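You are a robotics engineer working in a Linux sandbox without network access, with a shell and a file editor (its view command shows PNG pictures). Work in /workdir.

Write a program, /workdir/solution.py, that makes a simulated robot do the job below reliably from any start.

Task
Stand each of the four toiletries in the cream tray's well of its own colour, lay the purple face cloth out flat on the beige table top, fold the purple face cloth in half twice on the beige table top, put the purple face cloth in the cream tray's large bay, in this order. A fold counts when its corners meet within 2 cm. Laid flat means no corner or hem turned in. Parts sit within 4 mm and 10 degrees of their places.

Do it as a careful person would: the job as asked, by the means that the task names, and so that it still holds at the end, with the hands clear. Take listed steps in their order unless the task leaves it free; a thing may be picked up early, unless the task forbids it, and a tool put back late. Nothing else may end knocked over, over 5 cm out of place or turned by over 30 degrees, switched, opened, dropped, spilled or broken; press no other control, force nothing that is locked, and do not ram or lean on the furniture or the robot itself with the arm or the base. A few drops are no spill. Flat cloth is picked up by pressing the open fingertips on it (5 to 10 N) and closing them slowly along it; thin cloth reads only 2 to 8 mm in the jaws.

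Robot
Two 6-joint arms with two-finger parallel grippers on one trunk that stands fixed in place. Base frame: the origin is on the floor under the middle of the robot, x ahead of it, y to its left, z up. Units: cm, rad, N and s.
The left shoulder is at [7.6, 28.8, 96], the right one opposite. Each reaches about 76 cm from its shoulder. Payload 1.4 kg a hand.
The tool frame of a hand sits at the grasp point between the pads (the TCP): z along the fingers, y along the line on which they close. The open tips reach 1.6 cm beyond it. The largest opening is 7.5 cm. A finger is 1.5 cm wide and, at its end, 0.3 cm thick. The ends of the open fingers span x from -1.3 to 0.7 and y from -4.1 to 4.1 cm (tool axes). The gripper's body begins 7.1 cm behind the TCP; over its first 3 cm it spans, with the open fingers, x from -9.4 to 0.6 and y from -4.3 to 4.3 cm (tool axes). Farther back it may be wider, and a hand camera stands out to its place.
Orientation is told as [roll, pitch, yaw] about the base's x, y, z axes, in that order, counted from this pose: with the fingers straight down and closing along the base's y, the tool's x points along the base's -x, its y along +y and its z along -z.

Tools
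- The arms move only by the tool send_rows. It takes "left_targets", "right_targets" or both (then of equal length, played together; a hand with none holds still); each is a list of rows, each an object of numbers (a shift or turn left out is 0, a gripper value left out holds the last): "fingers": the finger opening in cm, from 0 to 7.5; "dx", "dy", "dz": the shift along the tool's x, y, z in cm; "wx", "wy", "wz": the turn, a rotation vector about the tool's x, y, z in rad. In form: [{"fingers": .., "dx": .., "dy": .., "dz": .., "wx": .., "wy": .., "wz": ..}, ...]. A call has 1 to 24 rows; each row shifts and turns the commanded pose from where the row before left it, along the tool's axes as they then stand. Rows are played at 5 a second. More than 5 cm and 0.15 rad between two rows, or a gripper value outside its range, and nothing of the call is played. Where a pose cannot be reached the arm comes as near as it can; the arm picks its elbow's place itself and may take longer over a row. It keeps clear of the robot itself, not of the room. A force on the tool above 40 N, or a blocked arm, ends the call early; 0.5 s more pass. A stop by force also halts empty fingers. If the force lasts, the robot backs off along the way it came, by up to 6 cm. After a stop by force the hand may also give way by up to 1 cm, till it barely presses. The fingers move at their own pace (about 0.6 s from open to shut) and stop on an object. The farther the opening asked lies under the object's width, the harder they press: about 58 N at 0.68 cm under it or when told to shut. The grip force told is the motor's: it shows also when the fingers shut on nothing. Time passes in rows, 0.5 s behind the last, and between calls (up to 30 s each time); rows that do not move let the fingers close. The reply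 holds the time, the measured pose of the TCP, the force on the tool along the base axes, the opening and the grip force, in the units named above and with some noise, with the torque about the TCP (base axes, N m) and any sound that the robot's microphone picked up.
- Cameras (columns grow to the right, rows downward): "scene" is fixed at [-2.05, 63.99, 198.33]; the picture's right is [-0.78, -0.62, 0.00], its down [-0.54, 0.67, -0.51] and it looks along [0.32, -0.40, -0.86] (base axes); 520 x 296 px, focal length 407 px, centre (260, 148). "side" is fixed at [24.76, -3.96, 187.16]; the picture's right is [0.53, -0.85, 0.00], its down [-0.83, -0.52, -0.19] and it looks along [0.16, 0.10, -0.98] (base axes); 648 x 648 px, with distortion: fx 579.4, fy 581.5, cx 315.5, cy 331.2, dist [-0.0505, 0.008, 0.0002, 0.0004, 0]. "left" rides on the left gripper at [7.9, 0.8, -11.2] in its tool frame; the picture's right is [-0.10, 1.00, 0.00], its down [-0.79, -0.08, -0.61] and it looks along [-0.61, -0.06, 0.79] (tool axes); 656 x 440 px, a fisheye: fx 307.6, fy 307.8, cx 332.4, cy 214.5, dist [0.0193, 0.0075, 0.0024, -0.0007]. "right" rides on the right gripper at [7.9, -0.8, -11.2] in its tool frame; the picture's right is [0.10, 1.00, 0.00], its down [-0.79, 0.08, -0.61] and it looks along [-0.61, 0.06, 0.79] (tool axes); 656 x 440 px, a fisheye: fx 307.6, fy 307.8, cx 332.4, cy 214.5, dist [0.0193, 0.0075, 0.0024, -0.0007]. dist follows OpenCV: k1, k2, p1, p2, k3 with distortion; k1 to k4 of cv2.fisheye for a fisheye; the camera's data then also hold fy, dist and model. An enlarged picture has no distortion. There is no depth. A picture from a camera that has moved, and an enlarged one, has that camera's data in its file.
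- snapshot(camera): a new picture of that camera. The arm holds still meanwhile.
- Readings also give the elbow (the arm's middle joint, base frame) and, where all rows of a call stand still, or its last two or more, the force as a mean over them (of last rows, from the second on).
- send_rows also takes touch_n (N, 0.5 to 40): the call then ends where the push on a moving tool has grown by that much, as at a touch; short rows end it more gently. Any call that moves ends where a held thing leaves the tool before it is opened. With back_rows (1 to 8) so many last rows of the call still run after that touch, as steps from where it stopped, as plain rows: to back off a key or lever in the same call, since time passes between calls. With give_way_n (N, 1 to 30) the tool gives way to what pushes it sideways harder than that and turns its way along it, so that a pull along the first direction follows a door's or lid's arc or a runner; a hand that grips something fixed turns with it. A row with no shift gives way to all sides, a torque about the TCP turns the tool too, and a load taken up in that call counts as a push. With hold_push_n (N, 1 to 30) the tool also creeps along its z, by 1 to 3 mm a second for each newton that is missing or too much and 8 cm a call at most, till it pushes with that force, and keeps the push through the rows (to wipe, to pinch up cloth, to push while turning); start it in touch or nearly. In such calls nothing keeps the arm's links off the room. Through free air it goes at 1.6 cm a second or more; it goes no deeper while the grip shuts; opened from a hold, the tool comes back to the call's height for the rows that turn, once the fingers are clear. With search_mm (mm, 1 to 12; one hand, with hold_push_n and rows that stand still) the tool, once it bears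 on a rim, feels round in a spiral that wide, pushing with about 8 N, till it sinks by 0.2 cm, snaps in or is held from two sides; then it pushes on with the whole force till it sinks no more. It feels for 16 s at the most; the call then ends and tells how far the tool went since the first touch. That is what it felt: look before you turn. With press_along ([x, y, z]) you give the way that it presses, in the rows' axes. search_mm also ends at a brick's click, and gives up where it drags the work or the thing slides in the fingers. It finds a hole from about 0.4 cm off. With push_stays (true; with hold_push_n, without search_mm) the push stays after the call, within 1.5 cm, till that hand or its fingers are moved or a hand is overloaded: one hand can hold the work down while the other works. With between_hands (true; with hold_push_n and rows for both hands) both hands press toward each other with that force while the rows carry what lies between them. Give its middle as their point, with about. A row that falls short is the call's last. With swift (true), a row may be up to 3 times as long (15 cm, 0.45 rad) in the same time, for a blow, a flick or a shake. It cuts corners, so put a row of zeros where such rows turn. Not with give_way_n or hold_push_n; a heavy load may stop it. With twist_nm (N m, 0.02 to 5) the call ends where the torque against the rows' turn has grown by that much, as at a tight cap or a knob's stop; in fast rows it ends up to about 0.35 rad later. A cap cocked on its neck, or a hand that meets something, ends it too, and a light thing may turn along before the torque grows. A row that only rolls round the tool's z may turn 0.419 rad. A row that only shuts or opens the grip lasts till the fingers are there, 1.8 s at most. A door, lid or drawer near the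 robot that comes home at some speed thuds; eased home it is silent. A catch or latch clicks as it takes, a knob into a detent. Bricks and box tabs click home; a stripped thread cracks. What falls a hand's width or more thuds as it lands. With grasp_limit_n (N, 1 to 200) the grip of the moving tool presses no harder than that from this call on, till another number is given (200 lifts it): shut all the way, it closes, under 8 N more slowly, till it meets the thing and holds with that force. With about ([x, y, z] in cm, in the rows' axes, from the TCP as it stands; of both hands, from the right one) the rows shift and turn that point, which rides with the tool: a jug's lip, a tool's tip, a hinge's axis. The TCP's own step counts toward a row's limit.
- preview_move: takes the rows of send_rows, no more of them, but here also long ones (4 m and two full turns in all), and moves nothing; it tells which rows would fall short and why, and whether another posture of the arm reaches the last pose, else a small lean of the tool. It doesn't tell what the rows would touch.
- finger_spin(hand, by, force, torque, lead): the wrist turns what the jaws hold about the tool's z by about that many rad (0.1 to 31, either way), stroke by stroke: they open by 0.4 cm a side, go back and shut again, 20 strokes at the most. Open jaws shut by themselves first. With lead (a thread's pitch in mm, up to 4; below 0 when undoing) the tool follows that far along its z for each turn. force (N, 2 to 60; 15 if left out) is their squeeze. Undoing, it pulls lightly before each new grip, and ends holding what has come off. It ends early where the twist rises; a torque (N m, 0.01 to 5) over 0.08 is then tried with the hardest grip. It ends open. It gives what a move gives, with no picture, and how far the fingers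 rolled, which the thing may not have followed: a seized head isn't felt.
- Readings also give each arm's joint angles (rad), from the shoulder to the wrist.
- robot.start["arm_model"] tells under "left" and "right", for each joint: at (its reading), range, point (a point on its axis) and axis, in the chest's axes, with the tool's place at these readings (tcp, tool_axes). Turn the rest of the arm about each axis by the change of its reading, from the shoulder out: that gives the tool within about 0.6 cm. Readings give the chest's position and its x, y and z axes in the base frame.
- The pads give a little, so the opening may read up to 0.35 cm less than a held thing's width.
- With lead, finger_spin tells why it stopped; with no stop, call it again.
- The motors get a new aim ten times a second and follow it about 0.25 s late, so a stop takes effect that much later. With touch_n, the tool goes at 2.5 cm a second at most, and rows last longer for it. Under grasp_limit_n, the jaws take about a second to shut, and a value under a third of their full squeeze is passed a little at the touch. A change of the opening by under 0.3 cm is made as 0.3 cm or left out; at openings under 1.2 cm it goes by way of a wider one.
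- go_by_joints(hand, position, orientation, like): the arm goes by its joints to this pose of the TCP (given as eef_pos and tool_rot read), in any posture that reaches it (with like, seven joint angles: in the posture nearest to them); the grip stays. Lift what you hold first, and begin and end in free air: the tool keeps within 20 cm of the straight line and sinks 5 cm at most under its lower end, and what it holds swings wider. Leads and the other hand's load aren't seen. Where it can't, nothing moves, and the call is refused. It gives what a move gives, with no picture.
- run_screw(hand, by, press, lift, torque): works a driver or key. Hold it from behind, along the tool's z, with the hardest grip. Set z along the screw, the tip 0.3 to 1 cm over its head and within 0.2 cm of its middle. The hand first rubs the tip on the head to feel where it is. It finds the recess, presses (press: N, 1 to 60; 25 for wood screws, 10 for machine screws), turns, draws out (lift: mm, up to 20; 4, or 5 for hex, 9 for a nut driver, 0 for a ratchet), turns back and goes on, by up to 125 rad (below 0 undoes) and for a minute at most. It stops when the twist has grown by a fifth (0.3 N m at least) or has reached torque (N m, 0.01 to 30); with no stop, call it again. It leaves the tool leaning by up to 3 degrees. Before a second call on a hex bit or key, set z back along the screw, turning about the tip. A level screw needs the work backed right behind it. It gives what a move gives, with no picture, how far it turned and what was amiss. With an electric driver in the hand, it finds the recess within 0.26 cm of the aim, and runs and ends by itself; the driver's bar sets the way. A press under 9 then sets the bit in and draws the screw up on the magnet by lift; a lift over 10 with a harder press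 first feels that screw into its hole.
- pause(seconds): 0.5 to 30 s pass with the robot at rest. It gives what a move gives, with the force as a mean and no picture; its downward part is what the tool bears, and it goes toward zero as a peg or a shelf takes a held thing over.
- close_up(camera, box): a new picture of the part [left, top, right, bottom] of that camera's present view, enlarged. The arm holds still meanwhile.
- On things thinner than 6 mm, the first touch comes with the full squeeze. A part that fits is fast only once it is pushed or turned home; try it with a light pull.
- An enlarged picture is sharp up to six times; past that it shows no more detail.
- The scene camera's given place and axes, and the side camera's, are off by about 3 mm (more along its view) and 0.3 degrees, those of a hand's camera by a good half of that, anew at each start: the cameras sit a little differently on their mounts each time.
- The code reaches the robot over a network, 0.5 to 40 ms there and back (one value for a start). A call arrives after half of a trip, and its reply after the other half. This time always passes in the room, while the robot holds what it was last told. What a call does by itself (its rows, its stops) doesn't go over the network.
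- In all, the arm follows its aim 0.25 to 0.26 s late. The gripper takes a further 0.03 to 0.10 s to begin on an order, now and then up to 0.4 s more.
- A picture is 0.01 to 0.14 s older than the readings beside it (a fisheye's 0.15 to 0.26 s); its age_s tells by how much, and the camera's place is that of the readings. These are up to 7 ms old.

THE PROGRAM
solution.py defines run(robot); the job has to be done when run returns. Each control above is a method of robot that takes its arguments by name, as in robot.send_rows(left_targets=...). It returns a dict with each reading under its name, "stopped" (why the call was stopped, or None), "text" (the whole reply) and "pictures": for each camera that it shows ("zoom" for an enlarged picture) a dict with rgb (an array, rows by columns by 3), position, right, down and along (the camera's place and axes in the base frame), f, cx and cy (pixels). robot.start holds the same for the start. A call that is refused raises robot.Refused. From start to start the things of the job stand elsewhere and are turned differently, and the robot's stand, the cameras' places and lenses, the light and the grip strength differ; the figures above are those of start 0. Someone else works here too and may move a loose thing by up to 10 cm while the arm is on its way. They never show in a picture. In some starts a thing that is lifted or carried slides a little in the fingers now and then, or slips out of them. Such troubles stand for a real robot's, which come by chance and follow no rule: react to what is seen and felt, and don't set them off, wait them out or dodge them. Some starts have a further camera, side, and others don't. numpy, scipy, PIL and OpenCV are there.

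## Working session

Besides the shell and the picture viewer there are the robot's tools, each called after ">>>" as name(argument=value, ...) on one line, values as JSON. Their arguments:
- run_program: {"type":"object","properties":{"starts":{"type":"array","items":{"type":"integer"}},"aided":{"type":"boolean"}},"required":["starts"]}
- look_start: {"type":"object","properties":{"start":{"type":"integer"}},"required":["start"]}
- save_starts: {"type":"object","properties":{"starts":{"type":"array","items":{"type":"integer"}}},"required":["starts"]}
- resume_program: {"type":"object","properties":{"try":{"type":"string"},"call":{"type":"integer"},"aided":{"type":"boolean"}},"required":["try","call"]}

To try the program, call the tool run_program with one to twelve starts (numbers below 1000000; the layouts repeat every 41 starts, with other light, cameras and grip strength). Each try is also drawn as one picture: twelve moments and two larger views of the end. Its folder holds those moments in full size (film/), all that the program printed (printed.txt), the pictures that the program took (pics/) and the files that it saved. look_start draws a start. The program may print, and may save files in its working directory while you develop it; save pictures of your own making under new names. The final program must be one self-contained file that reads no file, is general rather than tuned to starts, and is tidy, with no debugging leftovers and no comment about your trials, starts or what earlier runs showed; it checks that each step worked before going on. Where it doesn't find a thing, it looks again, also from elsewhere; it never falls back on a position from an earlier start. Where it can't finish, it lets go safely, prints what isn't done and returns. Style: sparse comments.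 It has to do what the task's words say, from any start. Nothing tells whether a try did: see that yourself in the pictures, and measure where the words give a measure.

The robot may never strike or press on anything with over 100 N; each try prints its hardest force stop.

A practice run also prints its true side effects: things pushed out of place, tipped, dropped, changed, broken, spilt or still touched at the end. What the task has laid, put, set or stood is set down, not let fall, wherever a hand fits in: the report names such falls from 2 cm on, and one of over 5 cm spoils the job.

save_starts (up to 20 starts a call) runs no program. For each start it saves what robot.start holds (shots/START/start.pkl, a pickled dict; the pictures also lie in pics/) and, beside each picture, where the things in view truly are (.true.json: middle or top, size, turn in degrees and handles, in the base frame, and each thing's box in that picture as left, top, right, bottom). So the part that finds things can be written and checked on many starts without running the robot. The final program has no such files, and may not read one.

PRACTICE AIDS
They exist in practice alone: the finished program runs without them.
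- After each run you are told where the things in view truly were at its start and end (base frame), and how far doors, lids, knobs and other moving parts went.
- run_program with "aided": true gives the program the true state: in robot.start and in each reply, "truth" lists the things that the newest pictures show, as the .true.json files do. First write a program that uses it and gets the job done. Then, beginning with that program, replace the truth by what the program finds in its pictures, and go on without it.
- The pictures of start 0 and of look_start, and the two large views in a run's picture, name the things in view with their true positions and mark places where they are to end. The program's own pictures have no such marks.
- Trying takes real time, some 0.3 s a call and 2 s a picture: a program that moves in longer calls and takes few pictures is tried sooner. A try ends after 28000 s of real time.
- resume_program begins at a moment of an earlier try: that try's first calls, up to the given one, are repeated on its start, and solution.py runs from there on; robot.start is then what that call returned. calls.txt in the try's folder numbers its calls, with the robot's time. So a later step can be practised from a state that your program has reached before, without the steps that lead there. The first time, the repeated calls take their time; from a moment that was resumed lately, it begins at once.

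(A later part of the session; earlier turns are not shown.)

```bash
cd /workdir && ls -la . src dev && cat mk.sh && wc -l src/*.py && cat src/a_geo.py src/b_view.py
```

```text
.:
total 112
drwxr-xr-x 11 agent agent  4096 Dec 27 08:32 .
drwxr-xr-x 22 root  root   4096 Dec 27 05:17 ..
drwxr-xr-x  2 agent agent  4096 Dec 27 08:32 __pycache__
drwxr-xr-x  2 agent agent  4096 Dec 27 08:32 dev
-rwxr-xr-x  1 agent agent   134 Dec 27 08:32 mk.sh
drwxr-xr-x  2 agent agent  4096 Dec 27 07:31 old
drwxr-xr-x  2 agent agent  4096 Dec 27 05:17 pics
drwxr-xr-x 33 agent agent  4096 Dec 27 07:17 runs
drwxr-xr-x 62 agent agent  4096 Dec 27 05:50 shots
-rw-r--r--  1 agent agent 59640 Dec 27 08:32 solution.py
drwxr-xr-x  2 agent agent  4096 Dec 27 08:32 src
drwxr-xr-x  3 agent agent  4096 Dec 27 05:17 start0
drwxr-xr-x  2 agent agent  4096 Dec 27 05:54 view

dev:
total 3360
drwxr-xr-x  2 agent agent    4096 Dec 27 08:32 .
drwxr-xr-x 11 agent agent    4096 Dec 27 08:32 ..
-rw-r--r--  1 agent agent    1733 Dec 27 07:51 bot.py
-rw-r--r--  1 agent agent    2000 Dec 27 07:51 cal.py
-rw-r--r--  1 agent agent 1025357 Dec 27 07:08 calib0.pkl
-rw-r--r--  1 agent agent    2080 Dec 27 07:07 calib0.py
-rw-r--r--  1 agent agent    1850 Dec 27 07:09 calib1.py
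-rw-r--r--  1 agent agent    1085 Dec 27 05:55 cam0.py
-rw-r--r--  1 agent agent    2602 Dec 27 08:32 fake.py
-rw-r--r--  1 agent agent 2214608 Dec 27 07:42 glob0.pkl
-rw-r--r--  1 agent agent    1364 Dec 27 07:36 glob0.py
-rw-r--r--  1 agent agent    2988 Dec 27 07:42 glob1.py
-rw-r--r--  1 agent agent    2661 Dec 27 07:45 glob2.py
-rw-r--r--  1 agent agent    3205 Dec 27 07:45 glob3.py
-rw-r--r--  1 agent agent    2078 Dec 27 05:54 kin0.py
-rw-r--r--  1 agent agent   12910 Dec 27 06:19 layouts.pkl
-rw-r--r--  1 agent agent    2537 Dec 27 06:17 layouts.py
-rw-r--r--  1 agent agent     240 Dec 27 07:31 lib.py
-rw-r--r--  1 agent agent     761 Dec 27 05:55 maps.py
-rw-r--r--  1 agent agent     731 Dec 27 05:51 mont.py
-rw-r--r--  1 agent agent    2075 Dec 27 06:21 place.py
-rw-r--r--  1 agent agent    1696 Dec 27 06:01 ringfit.py
-rw-r--r--  1 agent agent     707 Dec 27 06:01 sheet.py
-rw-r--r--  1 agent agent    2912 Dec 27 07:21 sift0.py
-rw-r--r--  1 agent agent     952 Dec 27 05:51 summ.py
-rw-r--r--  1 agent agent     338 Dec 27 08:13 t.py
-rw-r--r--  1 agent agent    3850 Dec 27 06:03 trayfit.py
-rw-r--r--  1 agent agent   79379 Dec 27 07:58 views.pkl

src:
total 88
drwxr-xr-x  2 agent agent  4096 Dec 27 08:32 .
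drwxr-xr-x 11 agent agent  4096 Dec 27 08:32 ..
-rw-r--r--  1 agent agent  5091 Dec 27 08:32 a_geo.py
-rw-r--r--  1 agent agent  6064 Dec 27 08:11 b_view.py
-rw-r--r--  1 agent agent 18067 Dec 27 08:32 c_world.py
-rw-r--r--  1 agent agent  4865 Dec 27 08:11 d_find.py
-rw-r--r--  1 agent agent  5899 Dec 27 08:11 e_arm.py
-rw-r--r--  1 agent agent  5254 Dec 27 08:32 f_bot.py
-rw-r--r--  1 agent agent 11311 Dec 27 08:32 g_toiletries.py
-rw-r--r--  1 agent agent  2341 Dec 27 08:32 x_trace.py
-rw-r--r--  1 agent agent   748 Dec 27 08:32 y_bottles.py
#!/bin/bash
cd /workdir; cat src/[a-w]_*.py src/x_trace.py "$@" > solution.py; python3 -m py_compile solution.py && wc -l solution.py
  154 src/a_geo.py
  121 src/b_view.py
  351 src/c_world.py
   88 src/d_find.py
  114 src/e_arm.py
  108 src/f_bot.py
  229 src/g_toiletries.py
   40 src/x_trace.py
   24 src/y_bottles.py
 1229 total
"""Packs the shower kit: four toiletries into their wells, then the face cloth flat, folded twice and into the bay."""
import itertools
import math

import cv2
import numpy as np
from scipy import ndimage
from scipy.spatial.transform import Rotation

TABLE_Z = 74.0
TABLE_SIZE = np.array([80.0, 122.0])
FLOOR_Z = 74.4
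RIM_Z = 77.4
RING_Z = 76.15
KIT_HALF = np.array([14.5, 16.0])
BAY_X = -4.3
WELL_X = 10.0
RED_HALF = 8.0
LEAFLET_HALF = np.array([9.7, 21.0])
CLOTH_SIDE = 29.5
PLATE = (17.0, 47.0, 85.0)  # the robot's stand reaches this far ahead, aside and up

# colour: radius, height, place of its well across the cream tray
TOILETRIES = {'pink': (2.5, 5.0, -3.85), 'green': (1.4, 7.4, -11.55),
              'orange': (1.75, 9.9, 3.85), 'blue': (2.1, 10.9, 11.55)}

DOWN = np.diag([-1.0, 1.0, -1.0])
UP = np.array([0.0, 0.0, 1.0])
TIP = np.array([-0.3, 0.0, 1.6])
CAMERA = np.array([7.9, 0.0, -11.2])
rad = np.radians


def norm(v):
    return np.linalg.norm(v, axis=-1)


def unit(v):
    v = np.asarray(v, float)
    return v / (norm(v)[..., None] + 1e-12)


def wrap(angle, period=2 * np.pi):
    return (angle + period / 2) % period - period / 2


def bearing(v):
    return np.arctan2(v[..., 1], v[..., 0])


def toward(angle):
    return np.stack([np.cos(angle), np.sin(angle)], -1)


def left_of(v):
    return np.stack([-v[..., 1], v[..., 0]], -1)


def lifted(xy, z):
    xy = np.asarray(xy, float)[..., :2]
    return np.concatenate([xy, np.broadcast_to(z, xy.shape[:-1])[..., None]], -1)


def placed(pose, xy):
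    """Points of a frame (x, y, yaw) in the base frame."""
    xy, u = np.asarray(xy, float), toward(pose[2])
    return pose[:2] + xy[..., :1] * u + xy[..., 1:2] * left_of(u)


def within(pose, xy):
    d, u = np.asarray(xy, float)[..., :2] - pose[:2], toward(pose[2])
    return np.stack([d @ u, d @ left_of(u)], -1)


def box_distance(xy, half):
    d = np.abs(xy) - half
    return norm(np.maximum(d, 0)) + np.minimum(d.max(-1), 0)


def turn(vec):
    vec = np.asarray(vec, float)
    return Rotation.from_rotvec(vec.reshape(-1, 3)).as_matrix().reshape(vec.shape + (3,))


def rotvec(R):
    return Rotation.from_matrix(R.reshape(-1, 3, 3)).as_rotvec().reshape(R.shape[:-1])


def flipped(R):
    return np.swapaxes(R, -1, -2)


def apply(R, v):
    return (R @ np.asarray(v, float)[..., None])[..., 0]


def tool(yaw, lean=0.0, roll=0.0):
    """Fingers down, leaning by `lean` toward the heading `yaw` and by `roll` to its left."""
    yaw, lean, roll = (np.asarray(a, float)[..., None] for a in (yaw, lean, roll))
    return turn(yaw * UP) @ turn(lean * [0, -1, 0]) @ turn(roll * [1, 0, 0]) @ DOWN


def by_tip(tip, R):
    return np.asarray(tip, float) - apply(R, TIP), R


def blend(a, b, t):
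    t = np.asarray(t, float)[..., None]
    return a[0] + (b[0] - a[0]) * t, a[1] @ turn(rotvec(a[1].T @ b[1]) * t)


class Kinematics:
    JOINTS = [0, 1, 3, 4, 5, 6]

    def __init__(self, model, chest):
        j = self.JOINTS
        self.at, self.range = np.array(model['at'])[j], np.array(model['range'])[j]
        self.point = np.array(model['point'])[j] + chest
        self.axis = unit(np.array(model['axis'])[j])
        self.tcp = np.array(model['tcp']) + chest
        self.axes = Rotation.from_matrix(np.array(model['tool_axes']).T).as_matrix()
        self.base = self.point[0][:2]

    def forward(self, q):
        """Tool place and axes, and a point on each joint with its axis."""
        steps = turn((q - self.at)[..., None] * self.axis)
        R, t = np.broadcast_to(np.eye(3), q.shape[:-1] + (3, 3)), np.zeros(q.shape[:-1] + (3,))
        points, axes = [], []
        for j, (p, a) in enumerate(zip(self.point, self.axis)):
            points.append(R @ p + t)
            axes.append(R @ a)
            R = R @ steps[..., j, :, :]
            t = points[-1] - R @ p
        return R @ self.tcp + t, R @ self.axes, np.stack(points, -2), np.stack(axes, -2)

    def inverse(self, p, R):
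        """Joint angles, and their least distance to a limit (negative where the pose is out of reach)."""
        p, R = np.broadcast_arrays(np.asarray(p, float)[..., None], R)
        p = p[..., 0]
        heading = bearing(p[..., :2] - 4 * R[..., :2, 0] - 14 * R[..., :2, 2] - self.base)
        q = np.tile(self.at, heading.shape + (1,))
        q[..., 0] = heading * self.axis[0, 2]
        q[..., 1:4] = 0.7, 1.5, 0.7
        q[..., 5] = wrap(bearing(R[..., 1]) - np.pi / 2 - heading) * self.axis[5, 2]
        for _ in range(16):
            pp, RR, points, axes = self.forward(q)
            e = np.concatenate([p - pp, 20 * rotvec(R @ flipped(RR))], -1)
            if np.abs(e).max() < 0.02:
                break
            Jt = np.concatenate([np.cross(axes, pp[..., None, :] - points), 20 * axes], -1)
            dq = np.linalg.solve(Jt @ flipped(Jt) + 0.3 * np.eye(6), Jt @ e[..., None])[..., 0]
            q = q + dq * np.minimum(1, 0.5 / (np.abs(dq).max(-1, keepdims=True) + 1e-9))
        margin = np.minimum(q - self.range[:, 0], self.range[:, 1] - q).min(-1)
        return q, np.where(np.abs(e).max(-1) < 0.05, margin, -1.0)


def blur(image, sigma):
    return cv2.GaussianBlur(image.astype(np.float32), (0, 0), sigma)


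def sample(image, uv):
    """Values at pixel places; NaN outside the picture."""
    uv = np.asarray(uv)
    flat = (np.atleast_2d(uv.reshape(-1, 2) if uv.ndim < 3 else uv.reshape(-1, uv.shape[-2], 2)) - 0.5).astype(np.float32)
    flat = flat if flat.ndim == 3 else flat[None]
    values = cv2.remap(image.astype(np.float32, copy=False), flat[..., 0], flat[..., 1], cv2.INTER_LINEAR,
                       borderMode=cv2.BORDER_CONSTANT, borderValue=[float('nan')] * 4)
    return values.reshape(uv.shape[:-1] + image.shape[2:])


def grown(mask, pixels):
    disc = cv2.getStructuringElement(cv2.MORPH_ELLIPSE, (2 * abs(pixels) + 1,) * 2)
    return (cv2.dilate if pixels > 0 else cv2.erode)(mask.astype(np.uint8), disc) > 0


def blobs(mask, least):
    labels, count = ndimage.label(mask)
    sizes = np.bincount(labels.ravel(), minlength=count + 1)
    return [labels == k for k in np.argsort(-sizes) if k and sizes[k] >= least]


class View:
    """A picture of a hand's fisheye, with its colours balanced on the table top."""
    HUES = {'red': (345, 12, 0.42), 'orange': (12, 42, 0.42), 'green': (115, 175, 0.3), 'blue': (205, 236, 0.48),
            'purple': (243, 285, 0.25), 'pink': (300, 345, 0.22)}

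    def __init__(self, picture, tint=None):
        self.raw = picture['rgb']
        self.focal = np.array([picture['f'], picture['fy']])
        self.centre = np.array([picture['cx'], picture['cy']])
        self.dist = picture['dist']
        self.origin = self.read_origin = np.array(picture['position'], float)
        self.axes = self.read_axes = np.array([picture[k] for k in ('right', 'down', 'along')], float).T
        self.balance(tint)
        outline = np.array([[90, 440], [100, 290], [235, 135], [430, 135], [565, 290], [575, 440]], np.int32)
        near = cv2.fillPoly(np.zeros(self.grey.shape, np.uint8), [outline], 1) > 0
        self.gripper = grown(near & (self.value < 85) & (self.saturation < 0.45), 3)
        self.hidden = self.gripper.copy()

    def balance(self, tint):
        smooth = blur(self.raw, 0.7)
        grid = np.stack(np.meshgrid(np.arange(27.0, 60), np.arange(-15.0, 70)), -1)
        v = sample(smooth, self.project(lifted(grid, TABLE_Z))).reshape(-1, 3)
        v = v[v[:, 1] > 80]
        v = v[(v[:, 1] > 1.04 * v[:, 2]) & (v[:, 1] > 0.75 * v[:, 0]) & (v[:, 1] < 1.1 * v[:, 0])]
        level = np.median(v[:, 1]) if len(v) > 50 else 180.0
        if tint is None:
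            v = v[v.max(1) < 235]
            tint = np.median(v / v[:, 1:2], 0)
        self.tint = tint
        self.rgb = (smooth * (160 / (level * tint))).astype(np.float32)
        self.grey = self.rgb.mean(2)
        soft = blur(self.rgb, 0.9)
        self.hue, self.saturation, self.value = cv2.split(cv2.cvtColor(soft, cv2.COLOR_RGB2HSV))
        self.burnt = smooth.max(2) > 228
        self.coolness = (soft[..., 2] - soft[..., :2].mean(2)) / (self.value + 1)
        self.plain = (self.saturation < 0.25) & (self.value > 75)
        self.table = self.plain & (self.coolness > -0.16) & (self.coolness < np.where(self.burnt, 0.12, 0.055))
        self.paper = self.plain & (self.value > 110) & np.where(self.burnt, smooth.min(2) > 0.93 * smooth.max(2), self.coolness > 0.06)

    def covered(self, points):
        hull = cv2.convexHull(self.project(points).astype(np.int32))
        return cv2.fillConvexPoly(np.zeros(self.grey.shape, np.uint8), hull, 1) > 0

    def colour(self, name):
        low, high, least = self.HUES[name]
        return ((self.hue - low) % 360 < (high - low) % 360) & (self.saturation > least) & (self.value > 35)

    def project(self, points):
        d = (np.asarray(points, float) - self.origin) @ self.axes
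        r = norm(d[..., :2]) + 1e-9
        t = np.arctan2(r, d[..., 2])
        return self.centre + self.focal * d[..., :2] * (t * self.bend(np.minimum(t, 1.5)) / r)[..., None]

    def bend(self, t):
        return 1 + t * t * np.polyval(self.dist[::-1], t * t)

    def local_rays(self, uv):
        a = (np.asarray(uv, float) - self.centre) / self.focal
        r = norm(a) + 1e-9
        t = r
        for _ in range(6):
            t = r / self.bend(t)
        return np.concatenate([a * (np.sin(t) / r)[..., None], np.cos(t)[..., None]], -1)

    def rays(self, uv):
        return self.local_rays(uv) @ self.axes.T

    def on_plane(self, uv, z):
        d = self.rays(uv)
        return self.origin[:2] + d[..., :2] * ((z - self.origin[2]) / np.minimum(d[..., 2], -0.02))[..., None]

    def at(self, image, points):
        return sample(image, self.project(points))

    def edges(self, image, points, outward, reach, least, ridge=0.0):
        """Looks within `reach` pixels of each point, along `outward`, for the steepest fall of the image,
        or for a bright line `ridge` cm wide. Gives the pixels and which of them were found."""
        uv = self.project(points)
        along = (self.project(points + 0.01 * outward) - uv) / 0.01
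        steps = np.arange(-reach - 9, reach + 9.1, 0.5)
        profile = sample(image, uv[:, None] + unit(along)[:, None] * steps[:, None])
        seen = np.isfinite(profile).all(1)
        profile = np.nan_to_num(profile)
        if ridge:
            index = np.arange(len(steps))
            side = np.clip(np.round(2 * ridge * norm(along)), 4, 16).astype(int)[:, None]
            a, b = (profile - np.take_along_axis(profile, np.clip(index + s * side, 0, index[-1]), 1) for s in (1, -1))
            response = ndimage.gaussian_filter1d(np.minimum(a, b) / 2 + (a + b) / 4, 1.5, axis=1)
        else:
            response = -ndimage.gaussian_filter1d(profile, 1.5, axis=1, order=1) * 2
        best = np.where(np.abs(steps) <= reach, response, -1e9).argmax(1)
        a, b, c = (response[np.arange(len(best)), best + k] for k in (-1, 0, 1))
        shift = steps[best] + 0.25 * np.clip((a - c) / np.minimum(a - 2 * b + c, -1e-9), -1, 1)
        return uv + unit(along) * shift[:, None], seen & (b > least) & (b >= np.maximum(a, c))
```

```bash
cd /workdir && cat src/c_world.py
```

```text
def sides(half, count, inset):
    """Points along the four sides of a rectangle, with their outward directions."""
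    points, outward = [], []
    for axis, sign in itertools.product((0, 1), (-1, 1)):
        side = np.zeros((count, 2))
        side[:, axis] = sign * half[axis]
        side[:, 1 - axis] = np.linspace(-1, 1, count) * (half[1 - axis] - inset)
        points.append(side)
        outward.append(np.tile(np.eye(2)[axis] * sign, (count, 1)))
    return np.concatenate(points), np.concatenate(outward)


def circle(count):
    return toward(np.linspace(0, 2 * np.pi, count, endpoint=False))


def kit_rim(count):
    points, outward = sides(KIT_HALF - 0.12, count, 1.5)
    return np.r_[points, points[:count] * [0, 1] + [5.75, 0]], np.r_[outward, outward[:count]]


def well(colour):
    return np.array([WELL_X, TOILETRIES[colour][2]])


def across(axis):
    u = unit(np.cross(axis, [1.0, 0, 0] if abs(axis[0]) < 0.7 else [0, 1.0, 0]))
    return np.array([u, np.cross(axis, u)])


def cylinder(colour, foot, axis, margin):
    r, h, _ = TOILETRIES[colour]
    ring = foot + circle(12) @ across(axis) * (r + margin)
    return np.concatenate([ring + axis * s for s in (-margin, h / 2, h + margin)])


def strength(view, colour):
    weights = {'green': (-0.7, 1, -0.3), 'pink': (0.3, -1, 0.7), 'orange': (0, 1, -1), 'blue': (-1, 0, 1),
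               'red': (1, -1, 0), 'purple': (0, -1, 1)}
    return view.rgb @ np.array(weights[colour], np.float32)


def best_pose(layers, corner, yaws):
    """Where a flat pattern scores highest. Layers: (map at 1 cm a cell from `corner`, points in the thing's frame)."""
    best, pad = (-1e9, None), 26
    layers = [(np.pad(m, pad), points) for m, points in layers]
    rows, cols = np.array(layers[0][0].shape) - 2 * pad
    for yaw in yaws:
        total = np.zeros((rows, cols), np.float32)
        for m, points in layers:
            for i, j in np.round(placed(np.array([pad, pad, yaw]), points)).astype(int):
                total += m[i:i + rows, j:j + cols] / len(points)
        i, j = np.unravel_index(total.argmax(), total.shape)
        if total[i, j] > best[0]:
            best = total[i, j], np.array([corner[0] + i, corner[1] + j, yaw])
    return best


class World:
    """A Kalman estimate of each arm's joint offsets and camera mount, and of the places of table and trays."""
    SLOT = {'left': 0, 'right': 12, 'table': 24, 'kit': 27, 'red': 30}
    SIZE = 33
    SLACK = np.array([0.006, 0.004, 0.004, 0.004, 0.006, 0.005])

    def __init__(self):
        arm = [0.008, 0.008, 0.008, 0.04, 0.035, 0.05] + [0.003] * 3 + [0.18] * 3
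        self.cov = np.diag(np.square(arm + arm + [12, 25, 0.002] + [1.0] * 6))
        self.x = np.zeros(self.SIZE)
        self.x[24:26] = 60, 25
        self.known, self.filled = set(), set()
        self.standing = {}
        self.cells = np.stack(np.mgrid[20:100, -60:110], -1) + 0.5
        self.free, self.taken = np.zeros((2,) + self.cells.shape[:2])
        self.leaflet = None

    def pose(self, name, x=None):
        return (self.x if x is None else x)[self.SLOT[name]:][:3].copy()

    def doubt(self, name):
        return np.sqrt(np.diag(self.cov)[self.SLOT[name]:][:3])

    def offsets(self, name):
        return self.x[self.SLOT[name]:][:6]

    def put(self, name, pose, doubt=(1.0, 1.0, 0.05)):
        k = slice(self.SLOT[name], self.SLOT[name] + 3)
        self.x[k], self.cov[k], self.cov[:, k] = pose, 0, 0
        self.cov[k, k] = np.diag(np.square(doubt))
        self.known.add(name)

    def on_table(self, xy):
        return -box_distance(within(self.pose('table'), xy), TABLE_SIZE / 2)

    def ground(self, xy):
        trays = [(self.pose(n), half) for n, half in (('kit', KIT_HALF), ('red', RED_HALF)) if n in self.known]
        return FLOOR_Z if any(box_distance(within(pose, xy), half) < 0 for pose, half in trays) else TABLE_Z

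    def digest(self, arm, view):
        """Corrects the view's place from the edges that it shows, and learns from them."""
        fit = Fit(self, arm, view)
        upright = [(colour, foot, UP) for colour, foot in self.standing.items()]
        for colour, foot, axis in upright + ([arm.load()] if arm.held else []):
            view.hidden |= view.covered(cylinder(colour, foot, axis, 0.3))
        fit.find_table()
        for name in ('kit', 'red'):
            if name not in self.known or fit.misses(name):
                pose = self.search(view, name)
                if pose is not None:
                    self.put(name, pose)
                    fit = Fit(self, arm, view)
                    fit.find_table()
        for reach in (12, 6, 3):
            fit.solve(fit.lines + fit.tray_edges('kit', reach) + fit.tray_edges('red', reach), reach / 4)
        n = self.SIZE
        self.x, self.cov, arm.slack = fit.x[:n], fit.cov[:n, :n], fit.x[n:]
        view.fit = fit
        view.confirms = {name for name in self.known if fit.agreement(name) > 0.5}
        self.map(view)
        return view

    def map(self, view):
        """Gathers where the table top is bare and where white paper stands on it, to place the leaflet."""
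        at = lifted(self.cells, TABLE_Z)
        sharp = (norm(self.cells - view.origin[:2]) < 2.2 * (view.origin[2] - TABLE_Z)) & (self.on_table(self.cells) > 2)
        self.free += sharp & (view.at(view.table & ~view.paper, at) > 0.9)
        if 'kit' in self.known:
            for z in (TABLE_Z, RIM_Z + 0.5):
                through = view.origin[:2] + (self.cells - view.origin[:2]) * (view.origin[2] - z) / (view.origin[2] - TABLE_Z)
                sharp &= box_distance(within(self.pose('kit'), through), KIT_HALF) > 1
            self.taken += sharp & (view.at(view.paper & ~view.hidden, at) > 0.9)
        votes = (self.taken - self.free) / (self.taken + self.free + 0.3)
        foot = np.stack([np.zeros(21), np.linspace(-1, 1, 21) * (LEAFLET_HALF[1] - 1)], -1)
        ends = np.array([[2, 1], [2, -1]]) * [1, LEAFLET_HALF[1] + 2]
        score, pose = best_pose([(votes, np.r_[foot + [1, 0], foot + [2, 0]]), (-votes, foot - [1, 0]), (-0.1 * votes, ends)],
                                self.cells[0, 0], rad(np.arange(-45, 46, 3)))
        self.score2 = score
        if score > 0.7:
            self.leaflet = np.r_[placed(pose, [LEAFLET_HALF[0] - 0.8, 0]), pose[2]]

    def from_leaflet(self, xy, z=TABLE_Z):
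        """Distance to the leaflet, which leans back from its foot."""
        if self.leaflet is None:
            return np.full(np.shape(xy)[:-1], 99.0)
        local = within(self.leaflet, xy)
        ahead = 0.9 * (0.48 * (z - TABLE_Z) - LEAFLET_HALF[0] - local[..., 0])
        return np.maximum(np.maximum(ahead, z - TABLE_Z - 27), np.abs(local[..., 1]) - LEAFLET_HALF[1] - 1)

    def clearance(self, points, ignore=()):
        """Distance from each point to the nearest thing above the table top."""
        xy, z = points[..., :2], points[..., 2]

        def prism(aside, top):
            return norm(np.maximum(np.stack([aside, z - top], -1), 0)) + np.minimum(np.maximum(aside, z - top), 0)

        gaps = [prism(xy[..., 0] - PLATE[0], PLATE[2]), self.from_leaflet(xy, z)]
        beside = within(self.pose('table'), xy) + TABLE_SIZE / 2
        gaps += [prism(np.maximum(beside[..., 1] + 5, 8 - beside[..., 0]), 88), prism(np.maximum(beside[..., 1] + 11, 15 - beside[..., 0]), 114)]
        if 'kit' in self.known:
            local = within(self.pose('kit'), xy)
            walls = np.minimum(np.abs(box_distance(local, KIT_HALF - 0.15)), box_distance(local - [5.75, 0], [0, KIT_HALF[1]]))
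            gaps.append(prism(walls - 0.15, RIM_Z))
        if 'red' in self.known and 'red' not in ignore:
            gaps.append(prism(box_distance(within(self.pose('red'), xy), RED_HALF), 75.2))
        for colour, foot in self.standing.items():
            if colour not in ignore:
                gaps.append(prism(norm(xy - foot[:2]) - TOILETRIES[colour][0], foot[2] + TOILETRIES[colour][1]))
        return np.min(gaps, 0)

    def search(self, view, name):
        corner = self.pose('table')[:2] - TABLE_SIZE / 2
        grid = corner + np.stack(np.mgrid[0:66:0.25, 0:121:0.25], -1)
        near = (norm(grid - view.origin[:2]) < 42)

        def flat(image, z):
            return np.nan_to_num(view.at(image, lifted(grid, z))) * near

        def coarse(m, sigma=2.0):
            return blur(m, sigma)[::4, ::4]

        if name == 'red':
            red, table = (coarse(flat(m, 75.0)) for m in (view.colour('red'), view.table))
            score, pose = best_pose([(red - table, sides([7.0, 7.0], 12, 0)[0]), (table - 2 * red, sides([9.2, 9.2], 12, 0)[0])],
                                    corner, rad(np.arange(-45, 45, 3)))
            return pose if score > 0.95 else None
        light = flat(np.log(view.grey + 5), RIM_Z)
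        ridge = np.clip((light - cv2.morphologyEx(light, cv2.MORPH_OPEN, np.ones((5, 5)))) / 0.12, 0, 1)
        ridge = coarse(ridge * grown(flat(view.plain, RIM_Z) > 0.9, -1))
        layers = [(6 * np.minimum(ridge - blur(ridge, 2.0), 0.2), kit_rim(20)[0])]
        for colour in sorted(set(TOILETRIES) - self.filled):
            layers.append((coarse(flat(view.colour(colour), 75.7)), well(colour) + circle(12) * (TOILETRIES[colour][0] + 0.3)))
        score, pose = best_pose(layers, corner, rad(np.arange(0, 360, 3)))
        self.score = score
        return pose if score > 0.4 + 0.2 * (len(layers) - 1) else None


class Fit:
    """One view's part in the estimate: the state of the world with this view's joint slack appended."""

    def __init__(self, world, arm, view):
        self.world, self.arm, self.view = world, arm, view
        n = world.SIZE
        self.prior = np.r_[world.x, np.zeros(6)]
        self.cov = np.diag(np.r_[np.zeros(n), world.SLACK ** 2])
        self.cov[:n, :n] = world.cov
        for name in ('kit', 'red'):
            k = world.SLOT[name] + np.arange(3)
            self.cov[k, k] += np.square([0.05, 0.05, 0.002])
        self.information = np.linalg.inv(self.cov)
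        self.lines = []
        self.set(self.prior)

    def set(self, x):
        arm, view, k = self.arm, self.view, self.world.SLOT[self.arm.name]
        self.x = x
        p, R = arm.corrected(x[k:k + 6], x[-6:])
        view.origin = p + R @ (arm.read_R.T @ (view.read_origin - arm.read_p) + x[k + 9:k + 12])
        view.axes = R @ turn(x[k + 6:k + 9]) @ arm.read_R.T @ view.read_axes
        _, _, points, axes = arm.kin.forward(arm.read_q + x[k:k + 6] + x[-6:])
        self.motion = np.zeros((6, len(x)))
        self.motion[:, k:k + 6] = self.motion[:, -6:] = np.c_[axes, np.cross(axes, view.origin - points)].T
        self.motion[3:, k:k + 6] -= arm.zeroing
        self.motion[:3, k + 6:k + 9] = self.motion[3:, k + 9:k + 12] = R

    def misfit(self, name, points, outward, rays):
        """Angles between rays and the edges they should lie on, and their change with the state."""
        pose, view = self.world.pose(name, self.x), self.view
        at = lifted(placed(pose, points), points[:, 2])
        along = lifted(left_of(placed(pose, outward) - pose[:2]), 0)
        d = rays @ view.axes.T
        normal = unit(np.cross(at - view.origin, along))
        if name == 'table':
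            at = view.origin + d * ((TABLE_Z - view.origin[2]) / np.minimum(d[:, 2], -0.1))[:, None]
        push = normal / norm(at - view.origin)[:, None]
        J = np.c_[np.cross(d, normal), push] @ self.motion
        J[:, self.world.SLOT[name]:][:, :3] = -np.c_[push[:, :2], (push[:, :2] * left_of(at[:, :2] - pose[:2])).sum(1)]
        return (normal * d).sum(1) * view.focal[0], J * view.focal[0]

    def solve(self, groups, scale):
        groups = [g for g in groups if len(g[1])]
        for _ in range(5 if groups else 0):
            H, g = self.information.copy(), self.information @ (self.prior - self.x)
            for group in groups:
                r, J = self.misfit(*group)
                weight = 1 / (1 + (r / scale) ** 2) / 1.3 ** 2
                H += J.T @ (J * weight[:, None])
                g -= J.T @ (r * weight)
            self.cov = np.linalg.inv(H)
            self.set(self.x + self.cov @ g)

    def find_table(self):
        """Takes for each side of the table the best straight run of edge with no table top beyond it."""
        view = self.view
        grey = np.clip(view.grey, 0, 255).astype(np.uint8)
        v, u = np.nonzero(cv2.Canny(grey, 30, 60, L2gradient=True))
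        fall = -unit(np.stack([cv2.Sobel(blur(view.grey, 1), cv2.CV_32F, *d)[v, u] for d in ((1, 0), (0, 1))], -1))
        uv = np.c_[u, v] + 0.5
        top = blobs(grown(view.table, -2) & (view.value > 100), 400)
        top = grown(sum(top[:3], np.zeros(grey.shape)) > 0, 2)
        dimmed = sample(view.grey, uv + 4 * fall) / sample(view.grey, uv - 4 * fall)
        keep = (sample(top, uv - 4 * fall) > 0.9) & (dimmed < np.where(sample(view.coolness, uv + 4 * fall) > 0.02, 0.85, 0.35))
        keep &= (view.rays(uv)[:, 2] < -0.33) & (sample(view.hidden, uv + 3 * fall) < 0.1)
        uv, fall = uv[keep], fall[keep]
        if len(uv) < 30:
            return
        xy = view.on_plane(uv, TABLE_Z)
        tangent = unit(view.on_plane(uv + left_of(fall), TABLE_Z) - xy)
        facing = left_of(tangent) * np.sign(((view.on_plane(uv + fall, TABLE_Z) - xy) * left_of(tangent)).sum(1))[:, None]
        rays, rng = view.local_rays(uv), np.random.default_rng(0)
        found = []
        for outward in np.r_[np.eye(2), -np.eye(2)]:
            point = outward * TABLE_SIZE / 2
            points, outwards = np.tile([*point, TABLE_Z], (len(uv), 1)), np.tile(outward, (len(uv), 1))
            r, J = self.misfit('table', points, outwards, rays)
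            spread = np.sqrt(((J @ self.cov) * J).sum(1))
            by_stand = (outward[0] < 0) & ((view.origin[0] < PLATE[0] + 6) | (xy[:, 0] < PLATE[0] + 1.5))
            k = np.nonzero((facing @ outward > 0.9) & (np.abs(r) < 3 * spread + 2) & ~by_stand)[0]
            if len(k) < 40:
                continue
            normals = unit(np.cross(*rays[rng.choice(k, (2, 200))]))
            support = np.abs(normals @ rays[k].T) * view.focal[0] < 1.0
            along = np.abs(unit(np.cross(normals @ view.axes.T, UP))[:, :2] @ outward) < 0.2
            k = k[support[(support.sum(1) * along).argmax()]]
            if len(k) < 40 or not along.any():
                continue
            centre = xy[k].mean(0)
            across = np.linalg.svd(xy[k] - centre)[2][1]
            beyond = xy[k] + 5 * across * np.sign(across @ outward)
            behind = np.nan_to_num(view.at(top, lifted(beyond, TABLE_Z))).mean()
            coloured = np.nan_to_num(sample(view.colour('red') | view.colour('purple'), uv[k] + 4 * fall[k])).mean()
            if behind < 0.3 and coloured < 0.3:
                k = k[np.argsort(xy[k] @ left_of(outward))][::max(3, len(k) // 40)]
                at = lifted(xy[k], TABLE_Z)
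                exact, ok = view.edges(view.grey, at, lifted(np.tile(outward, (len(k), 1)), 0), 2, 3)
                found.append(('table', points[k][ok], outwards[k][ok], view.local_rays(exact[ok])))
        for line in sorted(found, key=lambda g: -len(g[1])):
            r, J = self.misfit(*line)
            if len(r) >= 10 and r @ np.linalg.solve(J @ self.cov @ J.T + np.eye(len(r)), r) < len(r) + 25:
                self.lines.append(line)
                self.solve(self.lines, 100.0)

    def tray_model(self, name):
        """Edges to look for: (image, points, outward, least response, width if it is a line)."""
        view = self.view
        eye = within(self.world.pose(name, self.x), view.origin)
        if name == 'red':
            points, outward = sides([RED_HALF, RED_HALF], 14, 1.5)
            z = np.where(((eye - points) * outward).sum(1) > 0, TABLE_Z, 75.2)
            return [(strength(view, 'red'), lifted(points, z), outward, 12, 0)]
        points, outward = kit_rim(20)
        model = [(np.log(view.grey + 5), lifted(points, RIM_Z), outward, 0.03, 0.32)]
        for colour in sorted(set(TOILETRIES) - self.world.filled):
            r, out = TOILETRIES[colour][0], circle(24)
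            far = (((well(colour) + out * r - eye) * out).sum(1) > 0)[:, None]
            points = well(colour) + out * (r + np.where(far, 0.52, 0.14))
            image = view.rgb @ np.array([1, 0, -1], np.float32) if colour == 'orange' else strength(view, colour)
            model.append((image, lifted(points, RING_Z), np.where(far, out, -out), 6, 0))
        return model

    def tray_edges(self, name, reach):
        view, pose, groups = self.view, self.world.pose(name, self.x), []
        self.expected = 0
        for image, points, outward, least, ridge in self.tray_model(name) if name in self.world.known else []:
            at = lifted(placed(pose, points), points[:, 2])
            direction = lifted(placed(pose, outward) - pose[:2], 0)
            uv, ok = view.edges(image, at, direction, reach, least, ridge)
            clear = (norm(at - view.origin) < 55) & (view.at(view.hidden, at) < 0.1)
            if ridge:
                clear &= view.at(grown(view.plain, -3), at) > 0.9
            elif name == 'red':
                clear &= view.at(view.table, at + direction) > 0.9
            ok &= clear
            self.expected += clear.sum()
            groups.append((name, points[ok], outward[ok], view.local_rays(uv[ok])))
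        return groups

    def agreement(self, name):
        """The share of a tray's edges in plain view that lie where they should."""
        good = sum((np.abs(self.misfit(*g)[0]) < 1.5).sum() for g in self.tray_edges(name, 3) if len(g[1]))
        return good / max(self.expected, 25)

    def misses(self, name):
        """Whether the tray's place is in view but the tray is not there."""
        before, cov = self.x, self.cov
        for reach in (12, 5):
            self.solve(self.lines + self.tray_edges(name, reach), reach / 4)
        missing = self.agreement(name) < 0.45 and self.expected > 25
        self.cov = cov
        self.set(before)
        return missing
```

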